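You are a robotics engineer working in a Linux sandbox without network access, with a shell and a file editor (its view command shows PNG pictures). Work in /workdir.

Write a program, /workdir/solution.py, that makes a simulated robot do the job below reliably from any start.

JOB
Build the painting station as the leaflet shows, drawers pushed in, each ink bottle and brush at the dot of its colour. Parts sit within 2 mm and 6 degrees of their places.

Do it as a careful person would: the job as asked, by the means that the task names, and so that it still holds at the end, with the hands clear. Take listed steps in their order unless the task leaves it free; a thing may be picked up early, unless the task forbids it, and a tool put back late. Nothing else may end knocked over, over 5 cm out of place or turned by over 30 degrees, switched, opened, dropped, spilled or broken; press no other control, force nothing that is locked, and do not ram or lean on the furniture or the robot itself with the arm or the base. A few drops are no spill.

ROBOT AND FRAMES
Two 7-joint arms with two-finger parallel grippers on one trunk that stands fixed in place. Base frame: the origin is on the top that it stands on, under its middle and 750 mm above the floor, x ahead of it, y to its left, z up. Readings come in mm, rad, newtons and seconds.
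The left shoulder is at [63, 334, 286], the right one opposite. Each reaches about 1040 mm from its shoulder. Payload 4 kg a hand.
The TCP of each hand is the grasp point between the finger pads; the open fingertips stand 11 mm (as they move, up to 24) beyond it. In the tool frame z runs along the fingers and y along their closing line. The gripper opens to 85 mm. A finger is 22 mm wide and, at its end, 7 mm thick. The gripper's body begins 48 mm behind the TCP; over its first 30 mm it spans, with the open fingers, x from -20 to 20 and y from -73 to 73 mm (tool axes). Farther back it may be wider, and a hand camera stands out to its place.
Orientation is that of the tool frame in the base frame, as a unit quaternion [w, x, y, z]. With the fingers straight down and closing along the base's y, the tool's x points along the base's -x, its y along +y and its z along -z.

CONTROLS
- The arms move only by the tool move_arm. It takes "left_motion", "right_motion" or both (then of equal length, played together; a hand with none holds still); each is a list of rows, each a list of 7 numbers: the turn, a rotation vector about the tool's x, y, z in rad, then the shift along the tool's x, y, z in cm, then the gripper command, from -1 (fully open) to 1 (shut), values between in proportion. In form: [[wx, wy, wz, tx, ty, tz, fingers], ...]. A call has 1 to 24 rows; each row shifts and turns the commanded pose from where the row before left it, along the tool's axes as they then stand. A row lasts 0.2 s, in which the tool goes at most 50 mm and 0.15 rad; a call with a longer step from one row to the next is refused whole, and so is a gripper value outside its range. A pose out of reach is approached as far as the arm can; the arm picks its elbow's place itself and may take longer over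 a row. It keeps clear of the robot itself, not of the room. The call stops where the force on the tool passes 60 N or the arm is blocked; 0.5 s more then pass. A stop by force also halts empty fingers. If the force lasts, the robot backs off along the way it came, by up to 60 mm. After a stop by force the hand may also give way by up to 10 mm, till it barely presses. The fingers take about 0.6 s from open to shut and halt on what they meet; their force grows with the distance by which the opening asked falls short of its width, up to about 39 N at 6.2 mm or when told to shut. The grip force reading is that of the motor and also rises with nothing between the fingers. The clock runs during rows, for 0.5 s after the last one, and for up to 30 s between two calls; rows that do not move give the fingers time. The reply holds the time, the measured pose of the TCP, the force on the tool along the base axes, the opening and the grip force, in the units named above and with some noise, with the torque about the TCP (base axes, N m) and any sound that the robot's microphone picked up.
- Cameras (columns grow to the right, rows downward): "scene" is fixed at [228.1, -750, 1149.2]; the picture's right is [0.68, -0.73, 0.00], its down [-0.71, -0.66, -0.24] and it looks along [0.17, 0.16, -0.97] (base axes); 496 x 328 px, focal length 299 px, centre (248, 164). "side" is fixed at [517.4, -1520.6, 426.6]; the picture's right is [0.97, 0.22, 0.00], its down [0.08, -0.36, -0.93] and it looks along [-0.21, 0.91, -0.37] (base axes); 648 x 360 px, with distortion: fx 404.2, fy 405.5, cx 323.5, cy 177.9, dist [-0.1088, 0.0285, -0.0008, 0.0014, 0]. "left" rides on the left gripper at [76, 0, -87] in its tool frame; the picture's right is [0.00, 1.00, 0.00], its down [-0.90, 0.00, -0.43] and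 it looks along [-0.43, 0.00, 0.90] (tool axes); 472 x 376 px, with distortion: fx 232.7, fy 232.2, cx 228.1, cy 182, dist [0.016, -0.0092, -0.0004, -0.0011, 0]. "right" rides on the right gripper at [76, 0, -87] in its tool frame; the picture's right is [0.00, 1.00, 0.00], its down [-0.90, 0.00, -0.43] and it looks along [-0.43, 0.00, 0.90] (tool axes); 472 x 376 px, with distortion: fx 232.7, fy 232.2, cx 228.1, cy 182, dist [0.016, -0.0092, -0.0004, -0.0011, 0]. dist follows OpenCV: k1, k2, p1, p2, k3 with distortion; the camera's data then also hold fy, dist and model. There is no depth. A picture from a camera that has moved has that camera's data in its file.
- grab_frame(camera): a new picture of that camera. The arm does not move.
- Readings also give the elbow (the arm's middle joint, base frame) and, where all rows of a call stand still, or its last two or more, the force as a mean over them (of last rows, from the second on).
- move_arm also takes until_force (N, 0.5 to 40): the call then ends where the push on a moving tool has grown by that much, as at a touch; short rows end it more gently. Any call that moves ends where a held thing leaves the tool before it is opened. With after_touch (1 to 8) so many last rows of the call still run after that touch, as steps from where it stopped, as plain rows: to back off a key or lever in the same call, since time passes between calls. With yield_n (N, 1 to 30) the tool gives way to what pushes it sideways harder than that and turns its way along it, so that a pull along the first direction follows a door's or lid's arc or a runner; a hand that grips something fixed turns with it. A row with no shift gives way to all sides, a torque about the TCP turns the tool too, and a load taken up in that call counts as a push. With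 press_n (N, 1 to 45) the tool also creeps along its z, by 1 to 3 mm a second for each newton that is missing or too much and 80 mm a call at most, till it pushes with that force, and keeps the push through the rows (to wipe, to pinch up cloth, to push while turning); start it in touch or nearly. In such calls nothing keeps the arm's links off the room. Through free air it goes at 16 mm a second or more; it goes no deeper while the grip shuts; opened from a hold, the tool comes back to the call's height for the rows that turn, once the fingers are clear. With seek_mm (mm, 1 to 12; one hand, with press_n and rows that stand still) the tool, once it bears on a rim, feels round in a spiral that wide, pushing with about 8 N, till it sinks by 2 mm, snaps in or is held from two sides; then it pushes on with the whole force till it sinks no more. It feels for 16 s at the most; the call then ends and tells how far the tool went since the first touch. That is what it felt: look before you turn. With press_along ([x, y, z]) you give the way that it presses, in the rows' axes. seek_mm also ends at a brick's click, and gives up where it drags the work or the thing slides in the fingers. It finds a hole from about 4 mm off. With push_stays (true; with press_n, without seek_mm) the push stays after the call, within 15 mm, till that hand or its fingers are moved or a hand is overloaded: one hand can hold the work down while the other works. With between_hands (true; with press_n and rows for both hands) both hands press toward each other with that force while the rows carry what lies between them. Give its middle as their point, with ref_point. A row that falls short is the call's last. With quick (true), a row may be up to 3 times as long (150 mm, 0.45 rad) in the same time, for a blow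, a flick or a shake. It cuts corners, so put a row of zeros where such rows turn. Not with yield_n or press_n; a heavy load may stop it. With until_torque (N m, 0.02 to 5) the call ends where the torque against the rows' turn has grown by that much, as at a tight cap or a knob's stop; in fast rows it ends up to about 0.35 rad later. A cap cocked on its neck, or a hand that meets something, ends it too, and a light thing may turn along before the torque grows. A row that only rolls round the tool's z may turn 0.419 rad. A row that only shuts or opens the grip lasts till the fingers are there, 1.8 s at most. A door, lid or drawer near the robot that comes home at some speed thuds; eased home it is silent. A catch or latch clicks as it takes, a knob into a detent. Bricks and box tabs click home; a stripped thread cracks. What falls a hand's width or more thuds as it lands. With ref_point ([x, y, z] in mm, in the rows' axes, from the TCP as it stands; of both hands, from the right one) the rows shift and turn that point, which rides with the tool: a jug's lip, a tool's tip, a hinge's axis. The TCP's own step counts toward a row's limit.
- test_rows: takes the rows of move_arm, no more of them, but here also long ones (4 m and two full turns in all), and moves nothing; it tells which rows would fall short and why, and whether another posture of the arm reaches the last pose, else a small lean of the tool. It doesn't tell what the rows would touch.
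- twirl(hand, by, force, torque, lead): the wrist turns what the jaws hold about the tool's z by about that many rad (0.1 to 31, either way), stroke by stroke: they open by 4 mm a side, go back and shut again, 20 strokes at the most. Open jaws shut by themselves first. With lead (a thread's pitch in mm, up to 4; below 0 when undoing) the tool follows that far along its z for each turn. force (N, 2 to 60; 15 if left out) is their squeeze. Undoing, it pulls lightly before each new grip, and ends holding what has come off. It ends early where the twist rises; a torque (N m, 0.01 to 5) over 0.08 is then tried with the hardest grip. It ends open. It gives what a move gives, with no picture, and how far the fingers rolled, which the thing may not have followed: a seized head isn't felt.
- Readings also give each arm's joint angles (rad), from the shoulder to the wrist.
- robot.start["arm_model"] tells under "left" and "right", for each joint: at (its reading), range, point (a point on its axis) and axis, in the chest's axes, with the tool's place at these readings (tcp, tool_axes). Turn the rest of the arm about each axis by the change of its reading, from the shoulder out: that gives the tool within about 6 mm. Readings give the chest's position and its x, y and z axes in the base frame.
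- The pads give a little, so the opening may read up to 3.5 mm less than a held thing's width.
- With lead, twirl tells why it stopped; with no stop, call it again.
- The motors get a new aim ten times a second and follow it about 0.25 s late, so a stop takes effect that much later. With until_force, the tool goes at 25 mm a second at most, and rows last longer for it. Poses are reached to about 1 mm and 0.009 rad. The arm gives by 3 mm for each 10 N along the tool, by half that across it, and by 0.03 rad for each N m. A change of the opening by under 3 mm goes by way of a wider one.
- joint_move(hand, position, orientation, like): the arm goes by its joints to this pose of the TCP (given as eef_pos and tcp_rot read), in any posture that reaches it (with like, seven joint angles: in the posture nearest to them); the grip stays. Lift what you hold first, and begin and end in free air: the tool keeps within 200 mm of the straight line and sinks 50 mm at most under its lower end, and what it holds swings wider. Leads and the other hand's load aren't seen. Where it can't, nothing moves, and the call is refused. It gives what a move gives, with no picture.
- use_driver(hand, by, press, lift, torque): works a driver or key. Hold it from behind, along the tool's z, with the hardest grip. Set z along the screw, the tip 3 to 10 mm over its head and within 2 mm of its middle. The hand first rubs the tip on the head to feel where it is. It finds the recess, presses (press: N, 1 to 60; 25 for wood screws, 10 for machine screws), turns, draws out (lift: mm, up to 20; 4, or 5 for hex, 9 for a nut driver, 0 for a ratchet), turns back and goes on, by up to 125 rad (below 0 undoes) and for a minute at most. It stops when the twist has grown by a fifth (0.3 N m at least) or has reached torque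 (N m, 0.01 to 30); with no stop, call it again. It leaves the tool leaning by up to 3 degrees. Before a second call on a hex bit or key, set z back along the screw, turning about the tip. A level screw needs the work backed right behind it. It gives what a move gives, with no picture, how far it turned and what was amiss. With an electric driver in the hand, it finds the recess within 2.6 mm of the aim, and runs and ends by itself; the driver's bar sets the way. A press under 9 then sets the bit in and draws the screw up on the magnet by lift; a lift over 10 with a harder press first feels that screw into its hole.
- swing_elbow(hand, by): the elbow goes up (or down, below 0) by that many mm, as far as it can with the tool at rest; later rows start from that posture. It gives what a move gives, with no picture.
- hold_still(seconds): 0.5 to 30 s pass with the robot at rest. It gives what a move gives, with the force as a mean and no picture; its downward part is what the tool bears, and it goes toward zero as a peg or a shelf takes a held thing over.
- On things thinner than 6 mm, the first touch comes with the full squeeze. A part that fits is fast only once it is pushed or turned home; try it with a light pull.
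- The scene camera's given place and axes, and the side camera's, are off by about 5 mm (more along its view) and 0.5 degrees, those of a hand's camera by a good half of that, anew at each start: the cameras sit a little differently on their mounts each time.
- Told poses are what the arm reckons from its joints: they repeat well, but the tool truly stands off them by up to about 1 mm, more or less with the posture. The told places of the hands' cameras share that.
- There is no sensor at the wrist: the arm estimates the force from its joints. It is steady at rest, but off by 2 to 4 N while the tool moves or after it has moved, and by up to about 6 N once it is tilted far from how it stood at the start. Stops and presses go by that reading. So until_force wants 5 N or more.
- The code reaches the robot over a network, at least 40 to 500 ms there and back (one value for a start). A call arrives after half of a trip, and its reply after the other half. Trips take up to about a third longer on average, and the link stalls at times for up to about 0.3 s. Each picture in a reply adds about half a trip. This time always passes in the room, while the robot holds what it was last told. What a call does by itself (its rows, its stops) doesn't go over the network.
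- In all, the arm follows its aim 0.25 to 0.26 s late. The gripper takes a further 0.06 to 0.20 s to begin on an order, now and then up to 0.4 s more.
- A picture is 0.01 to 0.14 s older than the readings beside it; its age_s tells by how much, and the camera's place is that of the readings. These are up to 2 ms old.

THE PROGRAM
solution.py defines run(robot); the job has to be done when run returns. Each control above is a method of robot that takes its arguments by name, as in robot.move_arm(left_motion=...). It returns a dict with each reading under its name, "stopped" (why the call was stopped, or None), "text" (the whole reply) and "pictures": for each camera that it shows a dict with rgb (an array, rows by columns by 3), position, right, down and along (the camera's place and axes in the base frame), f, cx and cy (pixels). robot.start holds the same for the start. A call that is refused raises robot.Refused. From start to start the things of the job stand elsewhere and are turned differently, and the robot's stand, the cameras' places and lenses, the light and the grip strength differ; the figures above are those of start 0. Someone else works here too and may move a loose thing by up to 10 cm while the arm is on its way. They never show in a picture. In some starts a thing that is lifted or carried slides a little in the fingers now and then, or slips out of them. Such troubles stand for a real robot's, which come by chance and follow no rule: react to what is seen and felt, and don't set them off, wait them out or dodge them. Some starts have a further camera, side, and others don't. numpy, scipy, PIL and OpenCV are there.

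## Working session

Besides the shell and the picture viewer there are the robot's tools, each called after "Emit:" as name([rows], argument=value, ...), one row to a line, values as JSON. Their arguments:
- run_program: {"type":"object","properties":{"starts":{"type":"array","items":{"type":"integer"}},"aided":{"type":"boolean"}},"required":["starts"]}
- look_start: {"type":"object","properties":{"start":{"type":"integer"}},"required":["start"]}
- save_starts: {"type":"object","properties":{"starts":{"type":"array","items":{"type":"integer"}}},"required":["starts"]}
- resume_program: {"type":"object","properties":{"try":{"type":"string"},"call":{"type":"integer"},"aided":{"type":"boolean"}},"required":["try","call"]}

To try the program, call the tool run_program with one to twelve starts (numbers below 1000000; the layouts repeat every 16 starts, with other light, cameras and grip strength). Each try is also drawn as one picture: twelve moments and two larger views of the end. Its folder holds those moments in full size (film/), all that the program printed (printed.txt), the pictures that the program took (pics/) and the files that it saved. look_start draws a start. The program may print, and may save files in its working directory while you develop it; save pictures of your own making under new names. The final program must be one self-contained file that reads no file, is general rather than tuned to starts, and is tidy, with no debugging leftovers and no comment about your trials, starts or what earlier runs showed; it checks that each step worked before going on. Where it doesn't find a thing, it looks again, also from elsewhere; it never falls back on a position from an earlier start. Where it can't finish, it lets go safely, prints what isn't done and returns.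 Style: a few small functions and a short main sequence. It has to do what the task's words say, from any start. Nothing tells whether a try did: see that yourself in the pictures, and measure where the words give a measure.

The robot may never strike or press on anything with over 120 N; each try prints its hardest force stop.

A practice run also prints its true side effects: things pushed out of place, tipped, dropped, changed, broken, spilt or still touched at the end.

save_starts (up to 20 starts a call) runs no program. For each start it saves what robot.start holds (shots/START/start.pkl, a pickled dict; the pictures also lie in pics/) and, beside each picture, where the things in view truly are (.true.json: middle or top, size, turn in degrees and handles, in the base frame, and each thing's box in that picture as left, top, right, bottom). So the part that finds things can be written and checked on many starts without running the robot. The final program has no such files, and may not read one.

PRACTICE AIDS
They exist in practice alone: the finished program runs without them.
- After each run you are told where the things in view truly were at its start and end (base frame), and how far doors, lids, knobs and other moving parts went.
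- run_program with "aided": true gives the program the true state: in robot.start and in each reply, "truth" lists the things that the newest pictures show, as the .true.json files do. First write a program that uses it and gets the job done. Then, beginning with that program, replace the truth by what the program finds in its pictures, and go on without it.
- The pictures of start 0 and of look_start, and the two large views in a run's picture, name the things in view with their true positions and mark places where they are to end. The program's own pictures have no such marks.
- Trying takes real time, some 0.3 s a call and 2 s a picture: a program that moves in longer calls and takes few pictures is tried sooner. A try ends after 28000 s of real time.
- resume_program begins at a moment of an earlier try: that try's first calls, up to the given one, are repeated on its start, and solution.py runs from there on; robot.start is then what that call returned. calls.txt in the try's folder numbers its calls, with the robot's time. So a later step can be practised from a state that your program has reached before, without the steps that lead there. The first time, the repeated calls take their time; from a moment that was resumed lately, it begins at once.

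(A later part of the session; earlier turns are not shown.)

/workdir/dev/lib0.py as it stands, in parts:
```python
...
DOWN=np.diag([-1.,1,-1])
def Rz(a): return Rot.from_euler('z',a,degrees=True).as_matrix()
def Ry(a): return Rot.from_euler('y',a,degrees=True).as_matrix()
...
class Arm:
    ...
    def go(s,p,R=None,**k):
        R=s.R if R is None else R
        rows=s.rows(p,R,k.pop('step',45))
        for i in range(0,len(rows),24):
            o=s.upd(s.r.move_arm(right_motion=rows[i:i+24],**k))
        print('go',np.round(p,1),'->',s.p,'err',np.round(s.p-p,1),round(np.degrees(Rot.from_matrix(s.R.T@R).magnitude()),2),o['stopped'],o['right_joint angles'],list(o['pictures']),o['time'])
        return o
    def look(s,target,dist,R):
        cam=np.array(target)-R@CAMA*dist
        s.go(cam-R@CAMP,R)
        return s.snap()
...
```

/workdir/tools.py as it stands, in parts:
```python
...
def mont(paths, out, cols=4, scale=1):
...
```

Emit:
run_program(starts=[1], aided=true)

```text
start 1: the program crashed; ended at 12 s after 8 calls; force stops 0; side effects: none; picture: runs/003_start1/film.png
truly, at the start (base frame, mm): station base middle [275.0, -600.0, 21.0], turned 90.0 degrees; station upright middle [195.0, -880.0, 40.0], turned 90.0 degrees; station upright middle [195.0, -835.0, 40.0], turned 90.0 degrees; station upright middle [195.0, -790.0, 40.0], turned 90.0 degrees; bottle deck middle [409.0, -627.0, 15.0], turned -121.0 degrees; little drawer middle [301.0, -990.0, 15.0], turned 85.0 degrees; little drawer middle [305.0, -789.0, 24.0], turned -74.0 degrees; rail post middle [270.0, -410.0, 43.0], turned 90.0 degrees; rail post middle [270.0, -350.0, 43.0], turned 90.0 degrees; brush rail middle [381.0, -415.0, 14.0], turned 18.0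 degrees; water pot middle [207.0, -256.0, 29.0], turned -12.0 degrees; yellow ink bottle middle [423.0, -808.0, 45.0], turned 175.0 degrees; orange ink bottle middle [399.0, -305.0, 45.0], turned -9.0 degrees; purple ink bottle middle [379.0, -912.0, 45.0], turned -50.0 degrees; teal ink bottle middle [451.0, -875.0, 45.0], turned -131.0 degrees; red mop brush middle [185.0, -321.0, 94.0], turned 90.0 degrees
truly, at the end (base frame, mm): station base middle [275.0, -600.0, 21.0], turned 90.0 degrees; station upright middle [195.0, -880.0, 40.0], turned 90.0 degrees; station upright middle [195.0, -835.0, 40.0], turned 90.0 degrees; station upright middle [195.0, -790.0, 40.0], turned 90.0 degrees; bottle deck middle [409.0, -627.0, 15.0], turned -121.0 degrees; little drawer middle [301.0, -990.0, 15.0], turned 85.0 degrees; little drawer middle [305.0, -789.0, 24.0], turned -74.0 degrees; rail post middle [270.0, -410.0, 43.0], turned 90.0 degrees; rail post middle [270.0, -350.0, 43.0], turned 90.0 degrees; brush rail middle [381.0, -415.0, 14.0], turned 18.0 degrees; water pot middle [207.0, -256.0, 29.0], turned -12.0 degrees; yellow ink bottle middle [423.0, -808.0, 45.0], turned 175.0 degrees; orange ink bottle middle [399.0, -305.0, 45.0], turned -9.0 degrees; purple ink bottle middle [379.0, -912.0, 45.0], turned -50.0 degrees; teal ink bottle middle [451.0, -875.0, 45.0], turned -131.0 degrees; red mop brush middle [185.0, -321.0, 94.0], turned 90.0 degrees
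74, 0.405, 0.45, 1.272, -0.175, 1.499, -1.438] [] 1.1
time: 1.1
left_eef_pos: [538.7, -72.8, 311.0]
left_tcp_rot: [0.0, 0.0, 1.0, 0.0]
left_ft_force: [0.0, 0.2, 0.1]
left_ft_torque: [-0.03, -0.04, -0.02]
left_width: 85.2
left_finger_force: 0.0
left_joint angles: [0.63, 0.867, -0.276, 0.527, 0.213, 1.763, 2.372]
left_elbow: [321.9, 146.0, 559.1]
right_eef_pos: [68.2, -805.6, 339.7]
right_tcp_rot: [0.001, 0.001, 1.0, -0.002]
right_ft_force: [-0.9, -0.5, 0.3]
right_ft_torque: [0.07, -0.14, 0.03]
right_width: 85.2
right_finger_force: 0.0
right_joint angles: [-1.274, 0.405, 0.45, 1.272, -0.175, 1.499, -1.438]
right_elbow: [103.0, -492.0, 672.0]
right joints allow a turn about the tool's z of: [2.269, -4.887]
chest position: [-0.1, -0.1, 285.8]
chest axes: [[1.0, 0.0, 0.0], [0.0, 1.0, 0.0], [0.0, 0.0, 1.0]]
go [ 350 -700  350] -> [ 349.5 -700.5  350.1] err [-0.5 -0.5  0.1] 0.26 None [-0.709, 0.382, 0.319, 1.255, -0.119, 1.52, -2.131] [] 4.1
right hand would fall short: row 1 (row 1: joint 6, 7 at its end (1 is at the shoulder); short by 1.0 mm and 1.466 rad; another posture of the arm reaches the last pose)
every row is in reach
go [ 350 -700  350] -> [ 350.8 -699.8  350.4] err [0.8 0.2 0.4] 0.28 None [-0.183, 0.843, 1.759, 1.274, -0.885, 1.902, -3.06] [] 8.2
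go [ 350 -700  350] -> [ 349.  -699.2  348.8] err [-1.   0.8 -1.2] 82.51 None [-0.223, 0.972, 1.962, 1.285, -1.038, 2.047, -3.065] [] 10.1
[[ 7.66044443e-01 -9.38133875e-17 -6.42787610e-01]
 [-1.22464680e-16 -1.00000000e+00  0.00000000e+00]
 [-6.42787610e-01  7.87187789e-17 -7.66044443e-01]] [-9.09974555e-01  5.27332912e-17 -4.14570765e-01]
go [ 161.8 -694.   257.8] -> [ 338.9 -698.4  344.1] err [177.1  -4.4  86.3] 87.47 None [-0.213, 1.011, 2.025, 1.33, -1.042, 2.049, -3.06] [] 11.1
Traceback (most recent call last):
  File "solution.py", line 53, in run
    a.look(b+up*.55,300,R)
    ~~~~~~^^^^^^^^^^^^^^^^
  File "solution.py", line 35, in look
    return s.snap()
           ~~~~~~^^
  File "solution.py", line 37, in snap
    o=s.r.grab_frame(camera=cam); s.upd(o)
                                  ~~~~~^^^
  File "solution.py", line 15, in upd
    s.o=o; s.p=np.array(o['right_eef_pos']); s.R=Rq(o['right_tcp_rot']); return o
                        ~^^^^^^^^^^^^^^^^^
KeyError: 'right_eef_pos'
```

```bash
cd /workdir; head -c 600 runs/003_start1/printed.txt; echo; ls runs/003_start1 runs/003_start1/*/; cat runs/003_start1/calls.txt
sed -i 's/o=s.r.grab_frame(camera=cam); s.upd(o)/o=s.r.grab_frame(camera=cam)/' dev/lib0.py
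cat dev/lib0.py > solution.py; cat >> solution.py <<'E'
def run(robot):
    a=Arm(robot)
    o=a.go(a.p+[0,0,80])
    a.go([350,-700,350],DOWN)
    a.go([350,-700,350],Rz(90)@DOWN)
    a.go([350,-700,350],Rz(179)@DOWN)
    R=Ry(40)@Rz(180)@DOWN
    b=np.array([75.,-694,0]); up=np.array([-131,0,275.]); side=np.array([-18,419,0.])
    o=a.look(b+up*.55,300,R)
    print(o.keys(), o['text'], o['truth'])
    for v,us in ((0.78,(-.36,-.12,.12,.36)),(0.52,(.36,.12,-.12,-.36))):
        for u in us:
            a.look(b+up*v+side*u,160,R)
    R=Ry(20)@Rz(180)@DOWN
    for u in (-.36,-.05,.3):
        a.look(b+up*.22+side*u,180,R)
    a.go([300,-600,300],R)
E
```

```text
/workdir/runs/003_start1 ['.link', 'solution.py', 'printed.txt', 'pics'] True ['Refused', 'start']
go [  68.4 -805.6  339.8] -> [  68.2 -805.6  339.7] err [-0.2  0.  -0.1] 0.16 None [-1.274, 0.405, 0.45, 1.272, -0.175, 1.499, -1.438] [] 1.1
time: 1.1
left_eef_pos: [538.7, -72.8, 311.0]
left_tcp_rot: [0.0, 0.0, 1.0, 0.0]
left_ft_force: [0.0, 0.2, 0.1]
left_ft_torque: [-0.03, -0.04, -0.02]
left_width: 85.2
left_finger_force: 0.0
left_joint angles: [0.63, 0.867, -0.276, 0.527, 0.213, 1.763, 2.372]
left_elbow: [321.9, 146.0, 559.1]
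right_eef_pos: [68.2, -805.6, 339.7]
right_tcp_rot: [0.001, 0.001,
runs/003_start1:
calls.txt
film
film.png
pics
printed.txt
solution.py

runs/003_start1/film/:
00_0s.png
01_0s.png
02_0s.png
03_8s.png
04_8s.png
05_8s.png
06_8s.png
07_8s.png
08_8s.png
09_12s.png
10_12s.png
11_12s.png

runs/003_start1/pics/:
000_left.json
000_left.png
000_right.json
000_right.png
000_scene.json
000_scene.png
000_side.json
000_side.png
009_right.json
009_right.png
1 1.1 s move_arm
2 4.1 s move_arm
3 4.3 s test_rows
4 4.6 s test_rows
5 8.2 s move_arm
6 10.1 s move_arm
7 11.1 s move_arm
8 11.4 s grab_frame
```

Emit:
run_program(starts=[1], aided=true)

```text
start 1: the program ran to its end; ended at 40 s after 29 calls; force stops 0; side effects: none; picture: runs/004_start1/film.png
truly, at the start (base frame, mm): station base middle [275.0, -600.0, 21.0], turned 90.0 degrees; station upright middle [195.0, -880.0, 40.0], turned 90.0 degrees; station upright middle [195.0, -835.0, 40.0], turned 90.0 degrees; station upright middle [195.0, -790.0, 40.0], turned 90.0 degrees; bottle deck middle [409.0, -627.0, 15.0], turned -121.0 degrees; little drawer middle [301.0, -990.0, 15.0], turned 85.0 degrees; little drawer middle [305.0, -789.0, 24.0], turned -74.0 degrees; rail post middle [270.0, -410.0, 43.0], turned 90.0 degrees; rail post middle [270.0, -350.0, 43.0], turned 90.0 degrees; brush rail middle [381.0, -415.0, 14.0], turned 18.0 degrees; water pot middle [207.0, -256.0, 29.0], turned -12.0 degrees; yellow ink bottle middle [423.0, -808.0, 45.0], turned 175.0 degrees; orange ink bottle middle [399.0, -305.0, 45.0], turned -9.0 degrees; purple ink bottle middle [379.0, -912.0, 45.0], turned -50.0 degrees; teal ink bottle middle [451.0, -875.0, 45.0], turned -131.0 degrees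; red mop brush middle [185.0, -321.0, 94.0], turned 90.0 degrees
truly, at the end (base frame, mm): station base middle [275.0, -600.0, 21.0], turned 90.0 degrees; station upright middle [195.0, -880.0, 40.0], turned 90.0 degrees; station upright middle [195.0, -835.0, 40.0], turned 90.0 degrees; station upright middle [195.0, -790.0, 40.0], turned 90.0 degrees; bottle deck middle [409.0, -627.0, 15.0], turned -121.0 degrees; little drawer middle [301.0, -990.0, 15.0], turned 85.0 degrees; little drawer middle [305.0, -789.0, 24.0], turned -74.0 degrees; rail post middle [270.0, -410.0, 43.0], turned 90.0 degrees; rail post middle [270.0, -350.0, 43.0], turned 90.0 degrees; brush rail middle [381.0, -415.0, 14.0], turned 18.0 degrees; water pot middle [207.0, -256.0, 29.0], turned -12.0 degrees; yellow ink bottle middle [423.0, -808.0, 45.0], turned 175.0 degrees; orange ink bottle middle [399.0, -305.0, 45.0], turned -9.0 degrees; purple ink bottle middle [379.0, -912.0, 45.0], turned -50.0 degrees; teal ink bottle middle [451.0, -875.0, 45.0], turned -131.0 degrees; red mop brush middle [185.0, -321.0, 94.0], turned 90.0 degrees
.0, 29.0], 'size': [38.0, 38.0, 40.0], 'yaw': -12.0, 'tilt': 0, 'foot_top_z': [9.0, 49.0]}, {'name': 'yellow ink bottle', 'centre': [423.0, -808.0, 45.0], 'size': [21.0, 21.0, 71.0], 'yaw': 175.0, 'tilt': 0, 'foot_top_z': [9.0, 80.0]}, {'name': 'orange ink bottle', 'centre': [399.0, -305.0, 45.0], 'size': [21.0, 21.0, 71.0], 'yaw': -9.0, 'tilt': 0, 'foot_top_z': [9.0, 80.0]}, {'name': 'purple ink bottle', 'centre': [379.0, -912.0, 45.0], 'size': [21.0, 21.0, 71.0], 'yaw': -50.0, 'tilt': 0, 'foot_top_z': [9.0, 80.0]}, {'name': 'teal ink bottle', 'centre': [451.0, -875.0, 45.0], 'size': [21.0, 21.0, 71.0], 'yaw': -131.0, 'tilt': 0, 'foot_top_z':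 [9.0, 80.0]}, {'name': 'red mop brush', 'centre': [185.0, -321.0, 94.0], 'size': [8.0, 8.0, 161.0], 'yaw': 90.0, 'tilt': 0, 'foot_top_z': [13.0, 174.0]}]
go [  10.8 -844.8  263. ] -> [  13.2 -845.8  263.3] err [ 2.4 -1.   0.3] 0.56 None [-1.318, 0.628, -0.054, 1.353, 0.702, 1.436, 1.075] [] 16.1
go [   6.4 -744.3  263. ] -> [   5.1 -745.1  263. ] err [-1.3 -0.8 -0. ] 0.29 None [-1.278, 0.429, -0.054, 1.709, 0.693, 1.349, 0.949] [] 18.7
go [   2.1 -643.7  263. ] -> [   3.1 -643.6  263.3] err [1.  0.1 0.3] 0.35 None [-1.208, 0.239, -0.072, 2.004, 0.667, 1.312, 0.815] [] 20.6
go [  -2.2 -543.2  263. ] -> [  -2.1 -543.1  263.2] err [0.1 0.1 0.2] 0.29 None [-1.126, 0.04, -0.119, 2.243, 0.593, 1.328, 0.717] [] 22.4
go [  31.9 -543.2  191.5] -> [  31.9 -542.4  190.9] err [ 0.   0.8 -0.6] 0.29 None [-1.087, 0.264, -0.223, 2.318, 0.621, 1.162, 0.424] [] 23.9
go [  36.2 -643.7  191.5] -> [  37.3 -643.4  191.9] err [1.1 0.3 0.4] 0.44 None [-1.171, 0.4, -0.14, 2.065, 0.695, 1.189, 0.602] [] 26.6
go [  40.5 -744.3  191.5] -> [  39.9 -744.5  191.4] err [-0.6 -0.2 -0.1] 0.39 None [-1.248, 0.565, -0.119, 1.759, 0.724, 1.269, 0.754] [] 28.4
go [  44.8 -844.8  191.5] -> [  45.5 -844.2  191.5] err [ 0.7  0.6 -0. ] 0.17 None [-1.278, 0.737, -0.084, 1.403, 0.717, 1.363, 0.922] [] 30.2
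go [  79.9 -844.8  130.9] -> [  79.2 -845.4  130.9] err [-0.7 -0.6  0. ] 0.54 None [-1.463, 0.726, -0.223, 1.48, 0.552, 1.117, 0.995] [] 32.0
go [  74.3 -715.   130.9] -> [  73.6 -715.9  130.3] err [-0.7 -0.9 -0.6] 0.41 None [-1.435, 0.499, -0.22, 1.934, 0.555, 0.916, 0.855] [] 34.5
go [  68.  -568.3  130.9] -> [  69.1 -568.5  132.7] err [ 1.1 -0.2  1.8] 0.17 None [-1.349, 0.267, -0.267, 2.346, 0.546, 0.789, 0.646] [] 36.5
go [ 300 -600  300] -> [ 299.5 -599.7  299.4] err [-0.5  0.3 -0.6] 0.18 None [-0.974, 0.37, -0.438, 1.524, 0.328, 1.588, 0.492] [] 39.9
```

```bash
cd /workdir; ls runs/004_start1/pics; python3 -c "
from tools import *
import glob
fs=sorted(glob.glob('runs/004_start1/pics/0*_right.png'))[1:]
ims=[cv2.imread(f)[::-1,::-1] for f in fs]
print(len(ims))
mont(ims[1:5],'v/a.png',2,2)
mont(ims[5:9][::-1],'v/b.png',2,2)
mont(ims[9:12]+ims[:1],'v/c.png',2,2)
"
```

```text
000_left.json
000_left.png
000_right.json
000_right.png
000_scene.json
000_scene.png
000_side.json
000_side.png
008_right.json
008_right.png
010_right.json
010_right.png
013_right.json
013_right.png
015_right.json
015_right.png
017_right.json
017_right.png
020_right.json
020_right.png
022_right.json
022_right.png
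024_right.json
024_right.png
027_right.json
027_right.png
029_right.json
029_right.png
031_right.json
031_right.png
034_right.json
034_right.png
12
```

View /workdir/v/a.png

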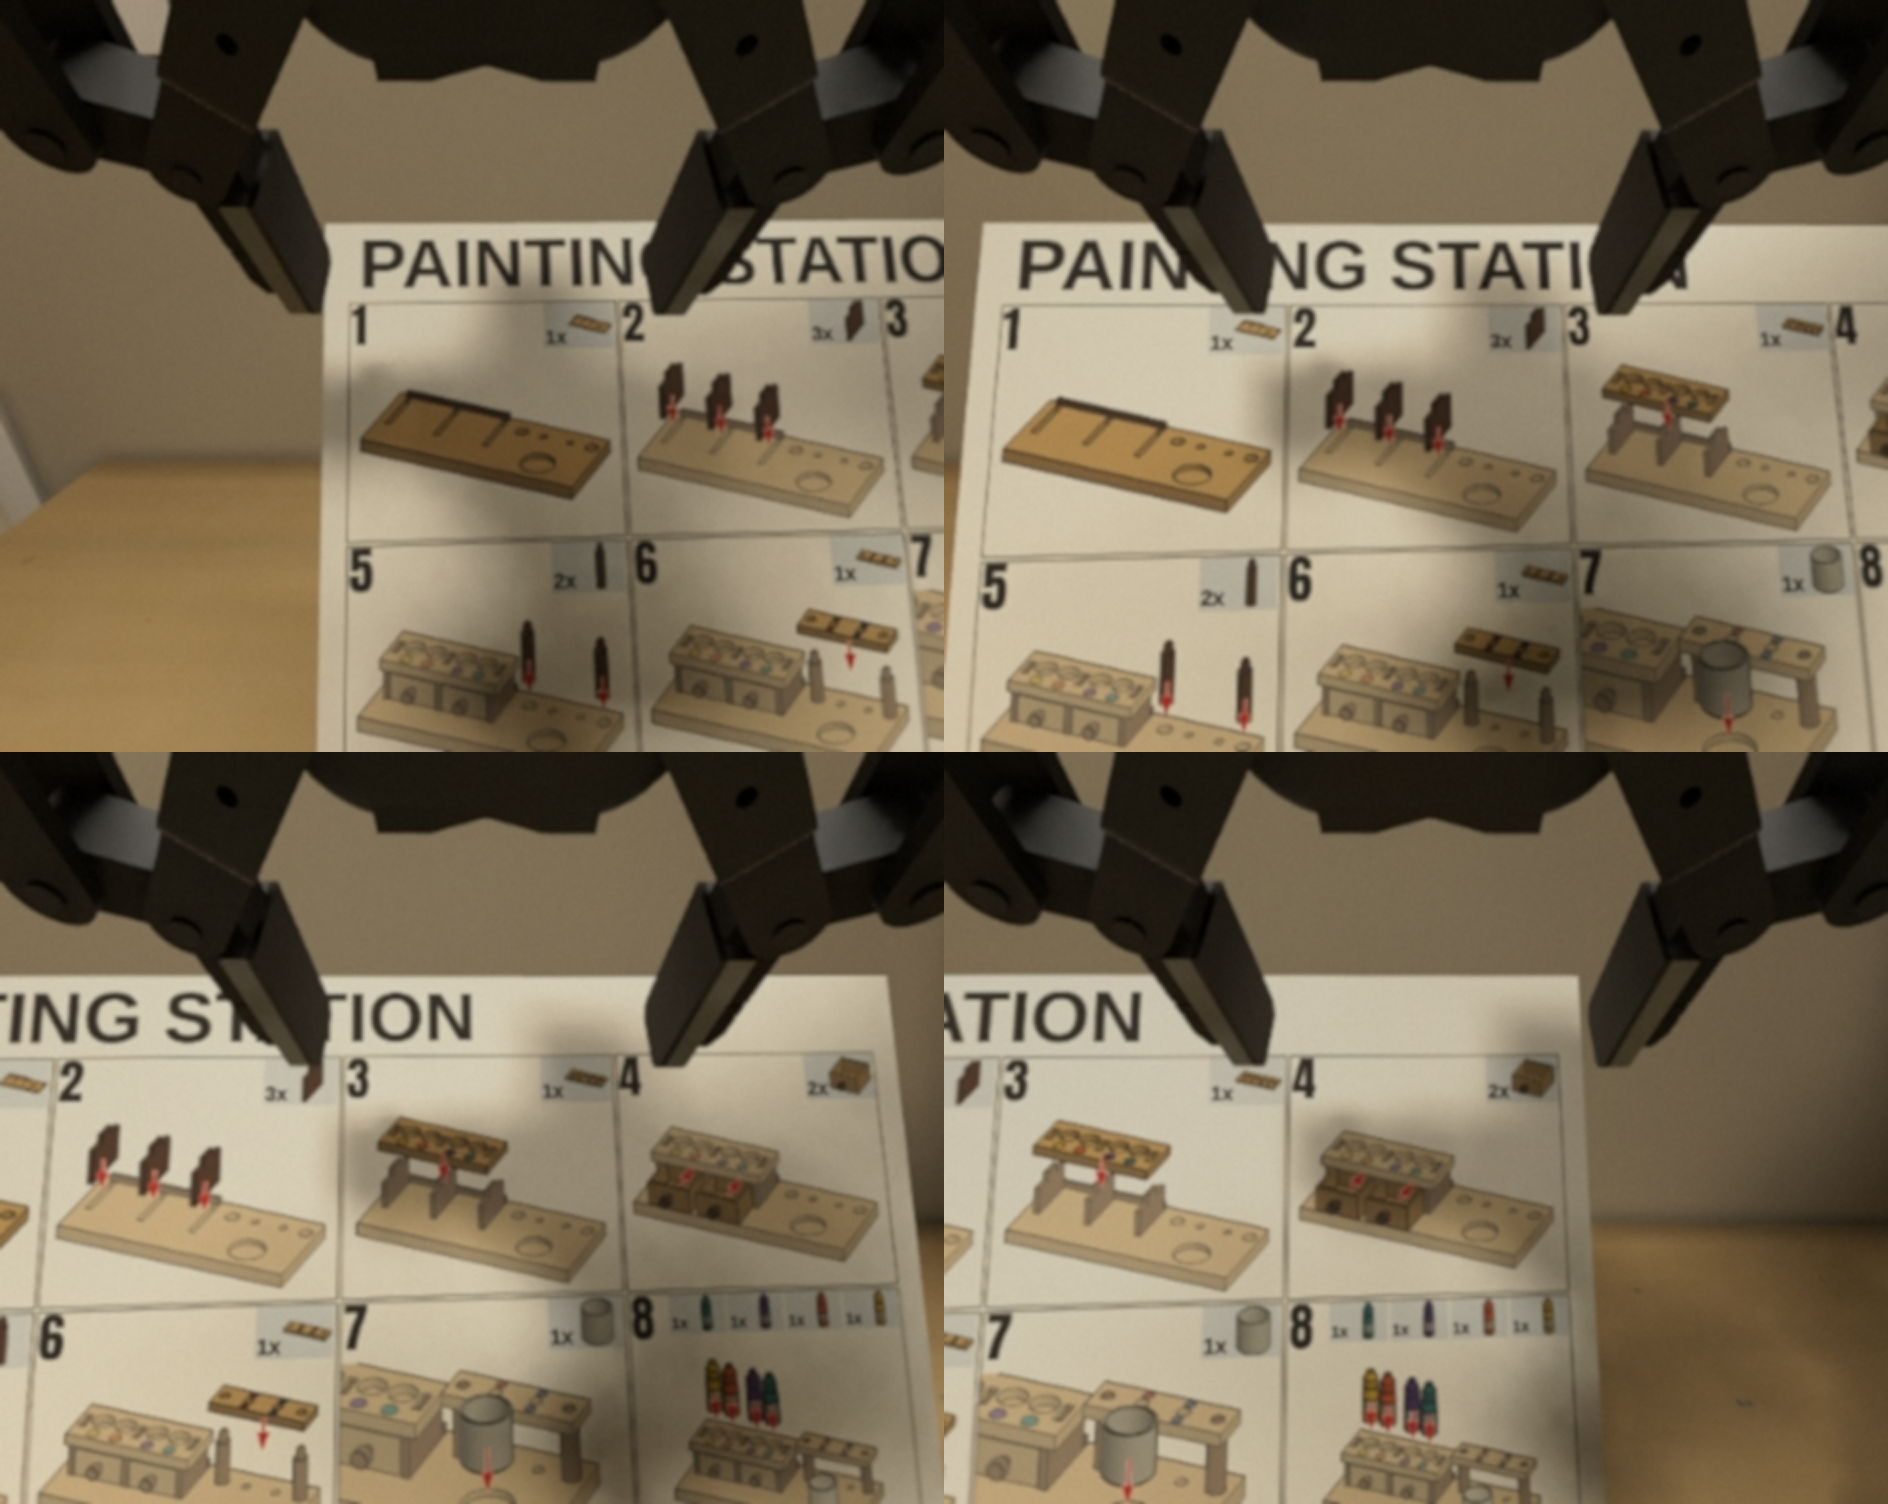

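View /workdir/v/b.png

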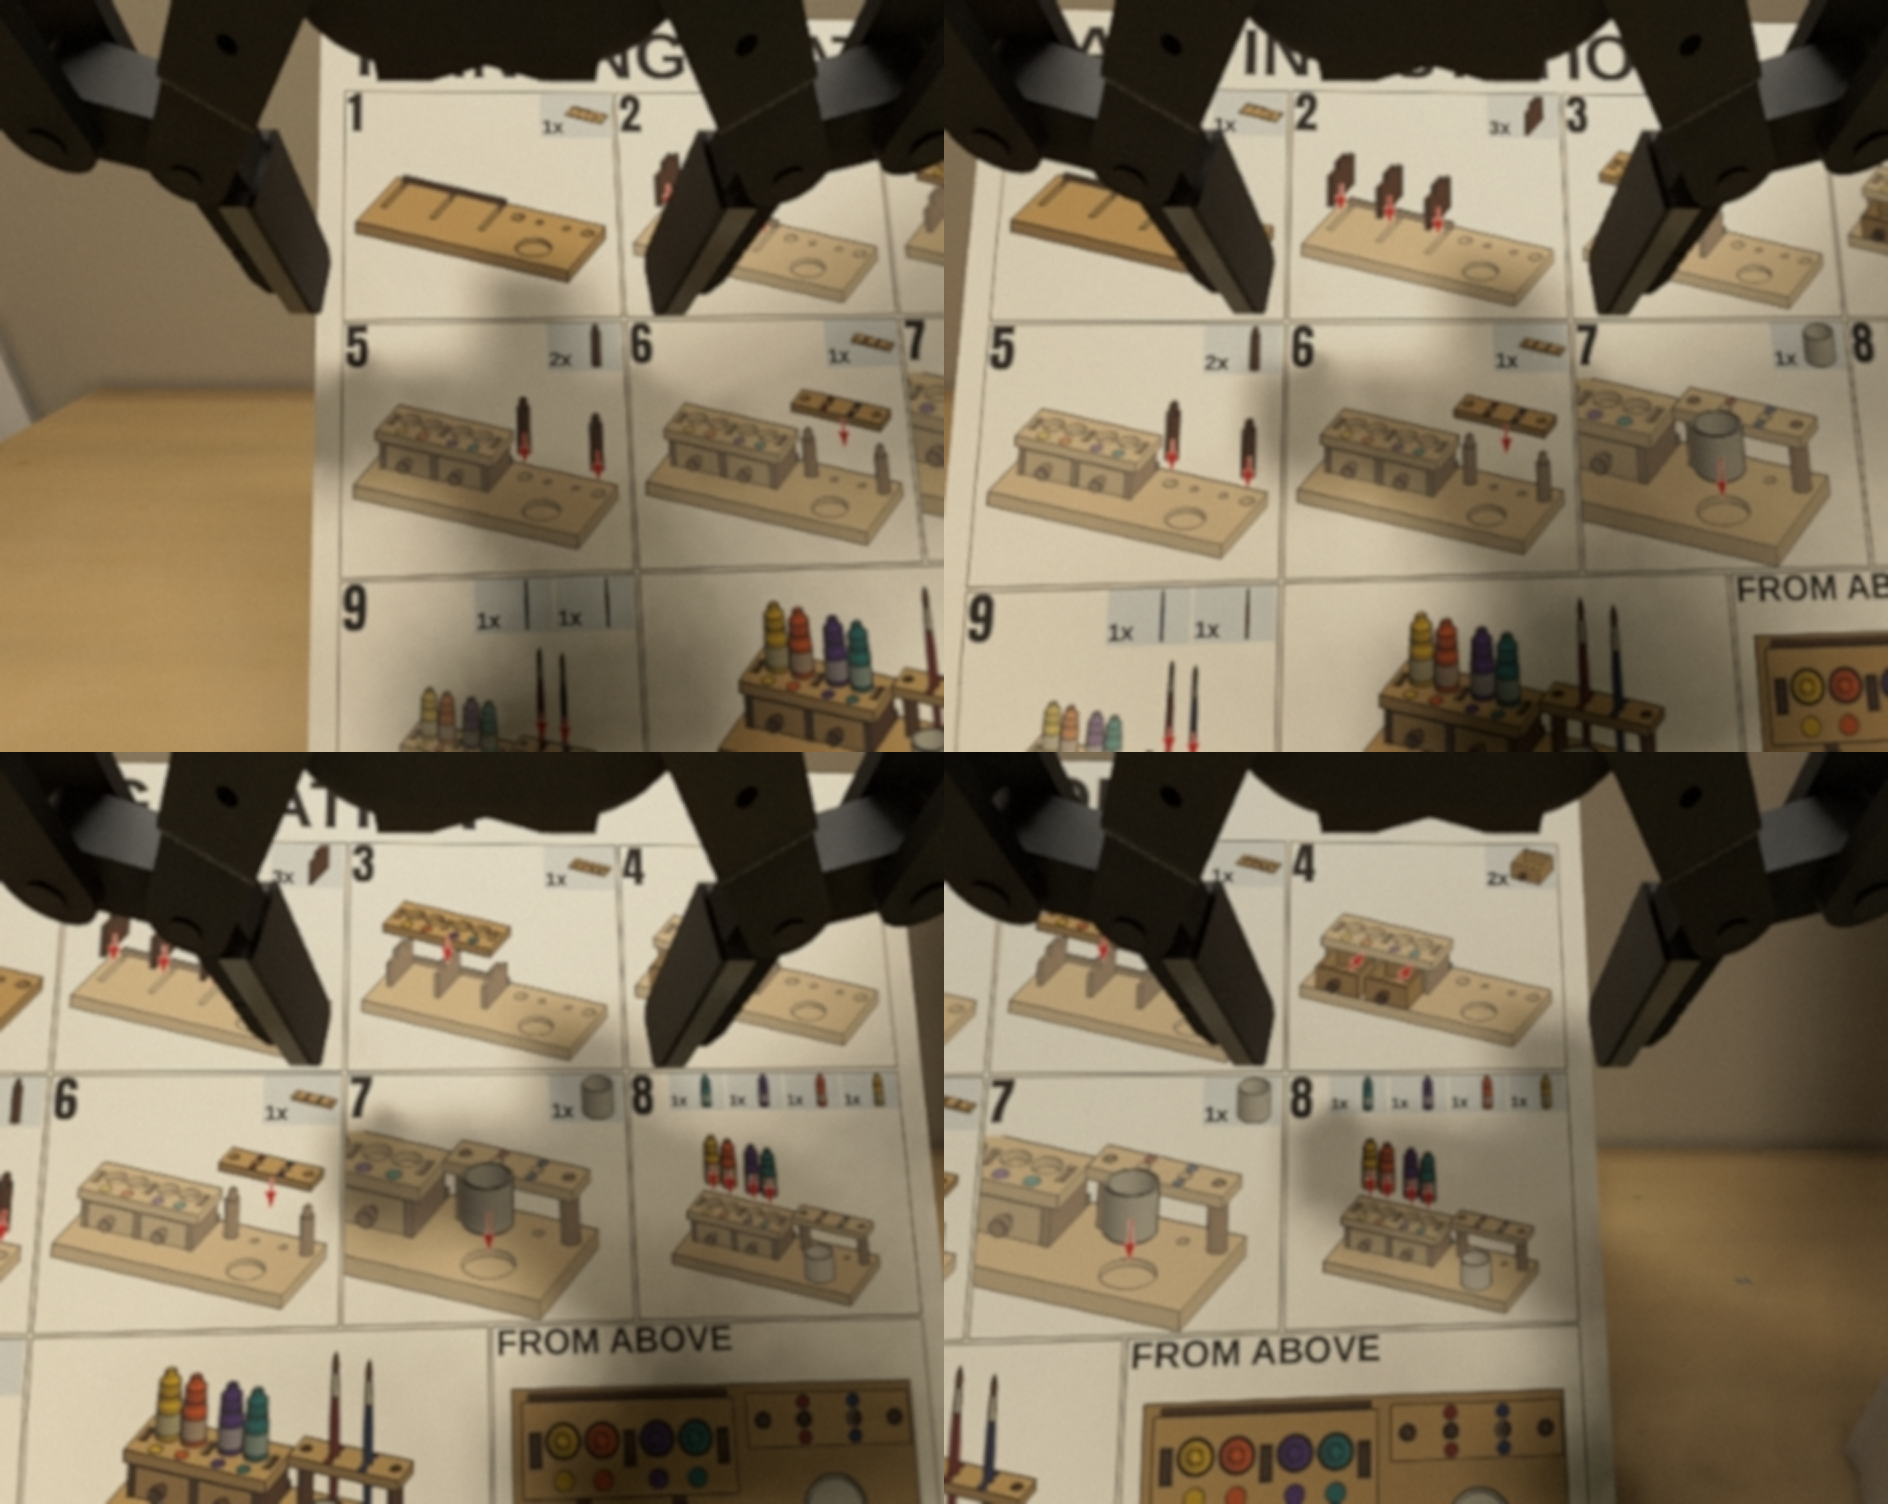

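View /workdir/v/c.png

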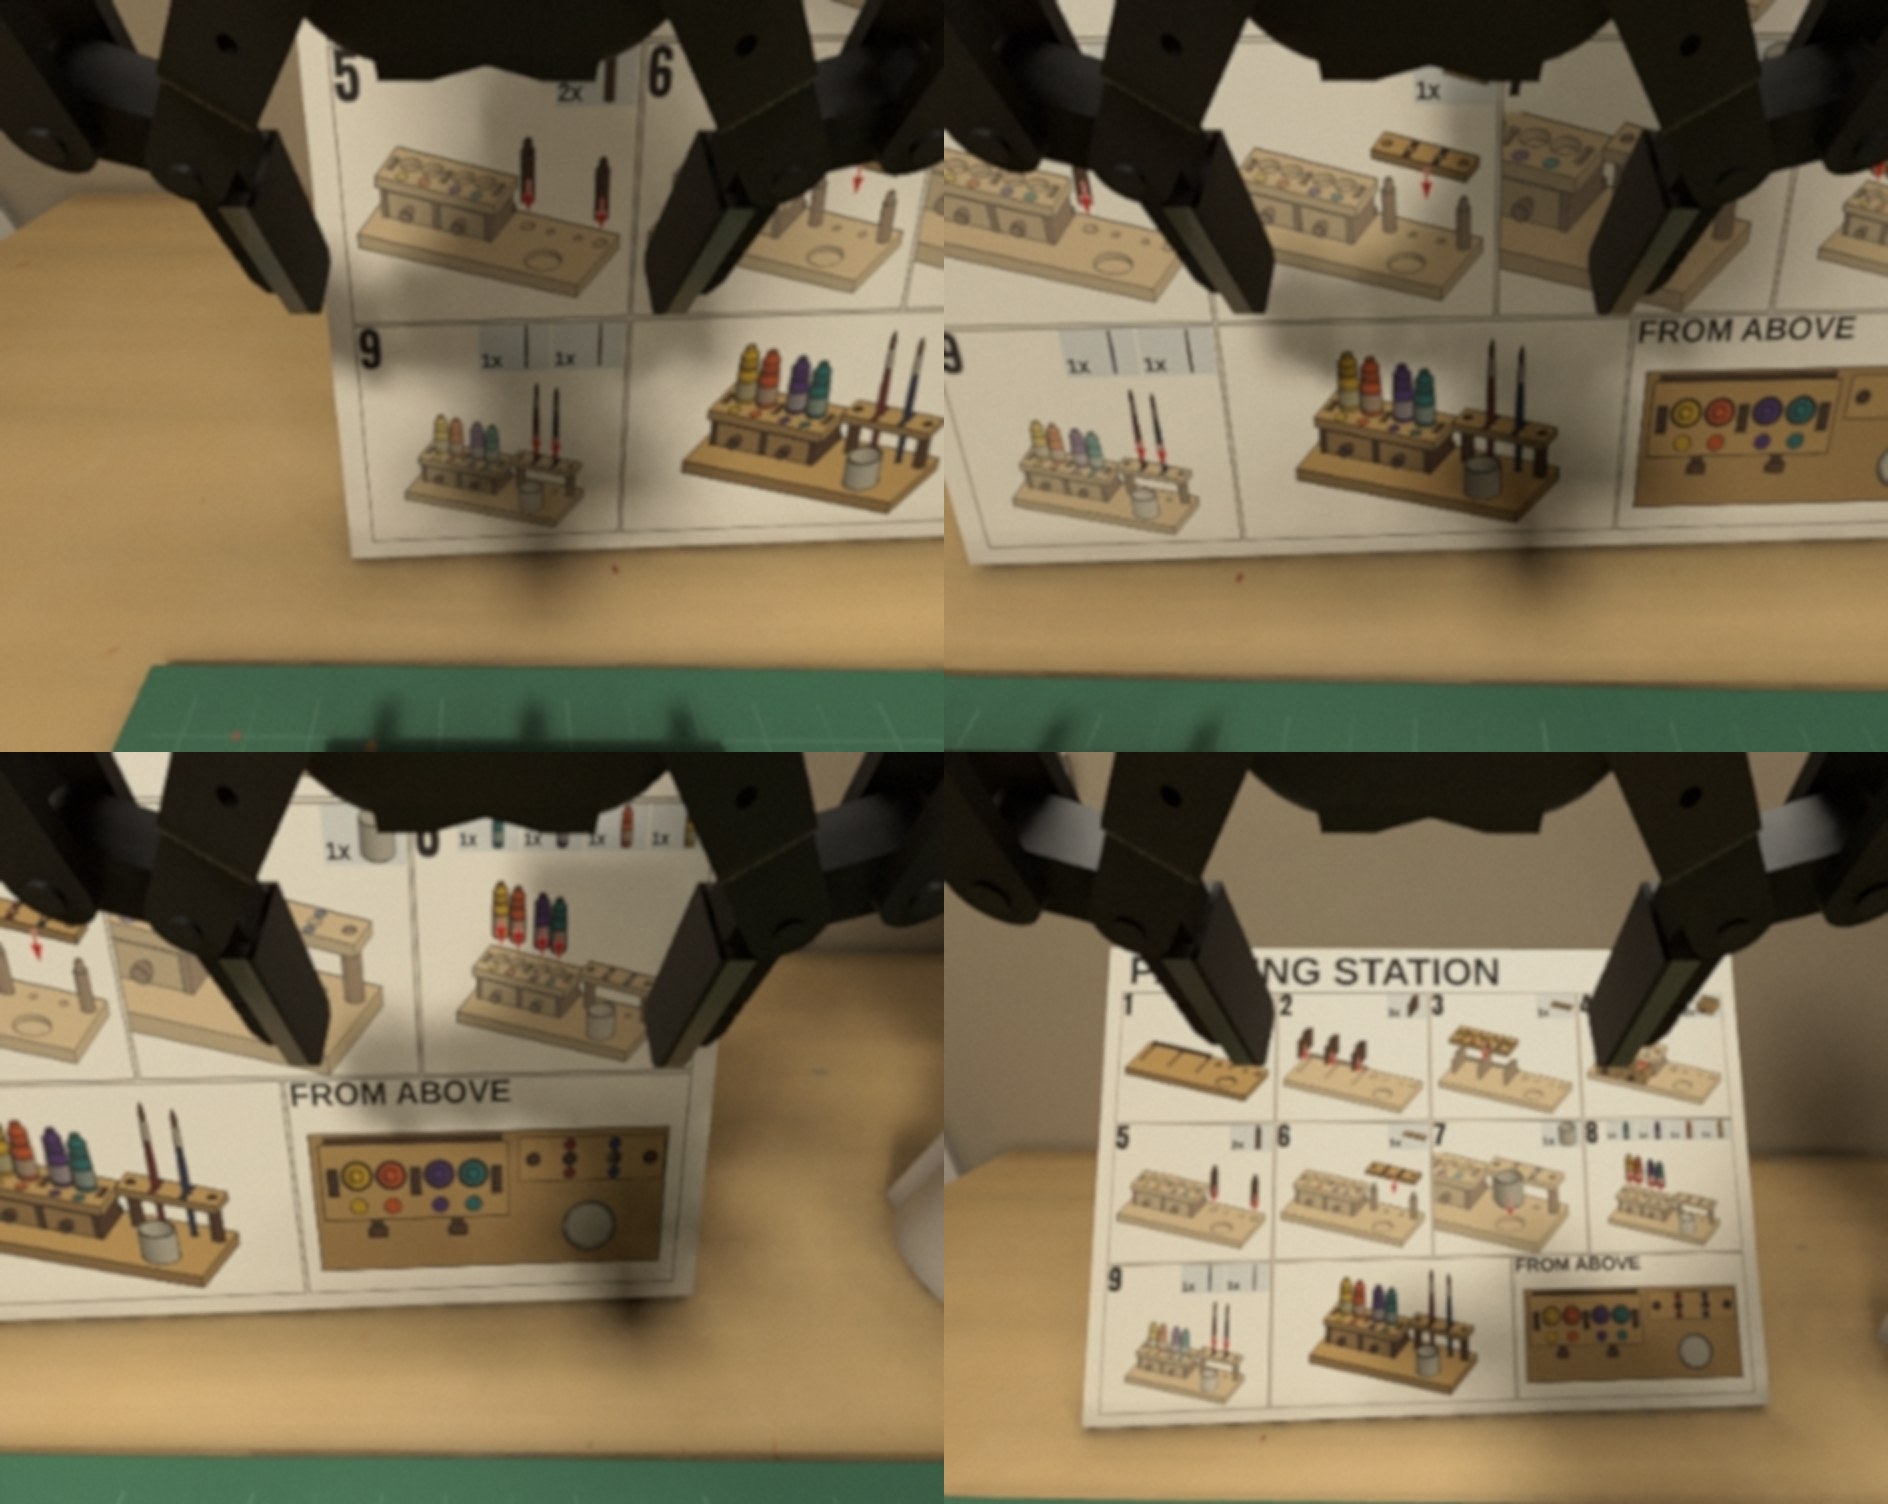

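```bash
cd /workdir
cat dev/lib0.py > solution.py; sed -i "s/        print('go'/        if o['stopped'] or np.linalg.norm(s.p-p)>3: print('go'/" solution.py; cat >> solution.py <<'E'
def run(robot):
    a=Arm(robot)
    o=a.go(a.p+[0,0,80])
    a.go([350,-700,300],DOWN)
    def view(t,d,yaw,tilt):
        R=Rz(yaw)@Ry(25.5-tilt)@DOWN
        print(a.n,t,d,yaw,tilt)
        a.look(t,d,R)
    def via(t,yaw):
        a.go([a.p[0],a.p[1],220]); a.go([t[0],t[1],220],Rz(yaw)@DOWN)
    view([275,-660,25],160,0,0)
    view([275,-540,25],160,0,0)
    view([275,-660,25],165,0,35)
    view([275,-540,25],165,0,35)
    view([409,-627,21],155,0,0)
    view([409,-627,21],165,0,35)
    view([385,-415,19],155,0,0)
    view([385,-415,19],165,0,35)
    via([305,-789],0)
    view([305,-789,39],160,0,0)
    view([305,-789,39],170,0,40)
    view([195,-835,67],160,0,0)
    via([305,-789],90)
    view([195,-880,50],180,90,50)
    view([305,-789,39],200,90,40)
    view([379,-912,50],180,90,55)
    via([305,-600],90)
    view([275,-660,25],170,90,40)
    view([275,-520,25],170,90,40)
    view([270,-410,50],170,90,55)
    view([270,-390,77],160,90,0)
    via([355,-500],180)
    view([275,-660,25],170,180,40)
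    view([275,-540,25],170,180,40)
    a.go([400,-450,260],Rz(180)@DOWN)
    view([185,-340,100],230,180,60)
    view([207,-256,49],170,180,30)
    a.go([400,-450,300],Rz(180)@DOWN)
E
```

```text
(no output)
```

Emit:
run_program(starts=[1])

```text
start 1: the program ran to its end; ended at 83 s after 56 calls; force stops 0; side effects: none; picture: runs/005_start1/film.png
truly, at the start (base frame, mm): station base middle [275.0, -600.0, 21.0], turned 90.0 degrees; station upright middle [195.0, -880.0, 40.0], turned 90.0 degrees; station upright middle [195.0, -835.0, 40.0], turned 90.0 degrees; station upright middle [195.0, -790.0, 40.0], turned 90.0 degrees; bottle deck middle [409.0, -627.0, 15.0], turned -121.0 degrees; little drawer middle [301.0, -990.0, 15.0], turned 85.0 degrees; little drawer middle [305.0, -789.0, 24.0], turned -74.0 degrees; rail post middle [270.0, -410.0, 43.0], turned 90.0 degrees; rail post middle [270.0, -350.0, 43.0], turned 90.0 degrees; brush rail middle [381.0, -415.0, 14.0], turned 18.0 degrees; water pot middle [207.0, -256.0, 29.0], turned -12.0 degrees; yellow ink bottle middle [423.0, -808.0, 45.0], turned 175.0 degrees; orange ink bottle middle [399.0, -305.0, 45.0], turned -9.0 degrees; purple ink bottle middle [379.0, -912.0, 45.0], turned -50.0 degrees; teal ink bottle middle [451.0, -875.0, 45.0], turned -131.0 degrees; red mop brush middle [185.0, -321.0, 94.0], turned 90.0 degrees
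truly, at the end (base frame, mm): station base middle [275.0, -600.0, 21.0], turned 90.0 degrees; station upright middle [195.0, -880.0, 40.0], turned 90.0 degrees; station upright middle [195.0, -835.0, 40.0], turned 90.0 degrees; station upright middle [195.0, -790.0, 40.0], turned 90.0 degrees; bottle deck middle [388.0, -533.0, 15.0], turned -122.0 degrees; little drawer middle [301.0, -990.0, 15.0], turned 85.0 degrees; little drawer middle [305.0, -789.0, 24.0], turned -74.0 degrees; rail post middle [270.0, -410.0, 43.0], turned 90.0 degrees; rail post middle [270.0, -350.0, 43.0], turned 90.0 degrees; brush rail middle [381.0, -415.0, 14.0], turned 18.0 degrees; water pot middle [207.0, -256.0, 29.0], turned -12.0 degrees; yellow ink bottle middle [423.0, -808.0, 45.0], turned 175.0 degrees; orange ink bottle middle [399.0, -305.0, 45.0], turned -9.0 degrees; purple ink bottle middle [379.0, -912.0, 45.0], turned -50.0 degrees; teal ink bottle middle [451.0, -875.0, 45.0], turned -131.0 degrees; red mop brush middle [185.0, -321.0, 94.0], turned 90.0 degrees
0 [275, -660, 25] 160 0 0
1 [275, -540, 25] 160 0 0
2 [275, -660, 25] 165 0 35
3 [275, -540, 25] 165 0 35
4 [409, -627, 21] 155 0 0
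5 [409, -627, 21] 165 0 35
6 [385, -415, 19] 155 0 0
7 [385, -415, 19] 165 0 35
8 [305, -789, 39] 160 0 0
9 [305, -789, 39] 170 0 40
10 [195, -835, 67] 160 0 0
11 [195, -880, 50] 180 90 50
12 [305, -789, 39] 200 90 40
13 [379, -912, 50] 180 90 55
go [ 379.  -950.5  114.9] -> [ 340.5 -881.2  121.9] err [-38.5  69.3   7. ] 7.9 None [-1.171, 1.328, 0.033, 0.169, -0.185, 1.991, -0.431] [] 49.3
go [ 340.5 -881.2  220. ] -> [ 340.4 -881.5  133.9] err [ -0.1  -0.3 -86.1] 0.11 None [-1.173, 1.353, 0.031, 0.075, -0.19, 2.059, -0.445] [] 50.7
14 [275, -660, 25] 170 90 40
15 [275, -520, 25] 170 90 40
16 [270, -410, 50] 170 90 55
17 [270, -390, 77] 160 90 0
18 [275, -660, 25] 170 180 40
19 [275, -540, 25] 170 180 40
20 [185, -340, 100] 230 180 60
21 [207, -256, 49] 170 180 30
go [ 209.4 -256.   115.4] -> [ 217.  -264.7  122.6] err [ 7.6 -8.7  7.2] 2.96 None [2.278, -0.513, 1.628, 2.529, 0.625, 0.801, -1.159] [] 79.5
```

```bash
cd /workdir; python3 -c "
from tools import *
ims=[pickle.load(open('runs/005_start1/o%03d.pkl'%i,'rb'))['pictures']['right']['rgb'][:300,:,::-1] for i in range(22)]
mont(ims[0:8],'v/a.png',3,1.4)
mont(ims[8:14],'v/b.png',3,1.4)
mont(ims[14:22],'v/c.png',3,1.4)
"
```

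```text
(no output)
```

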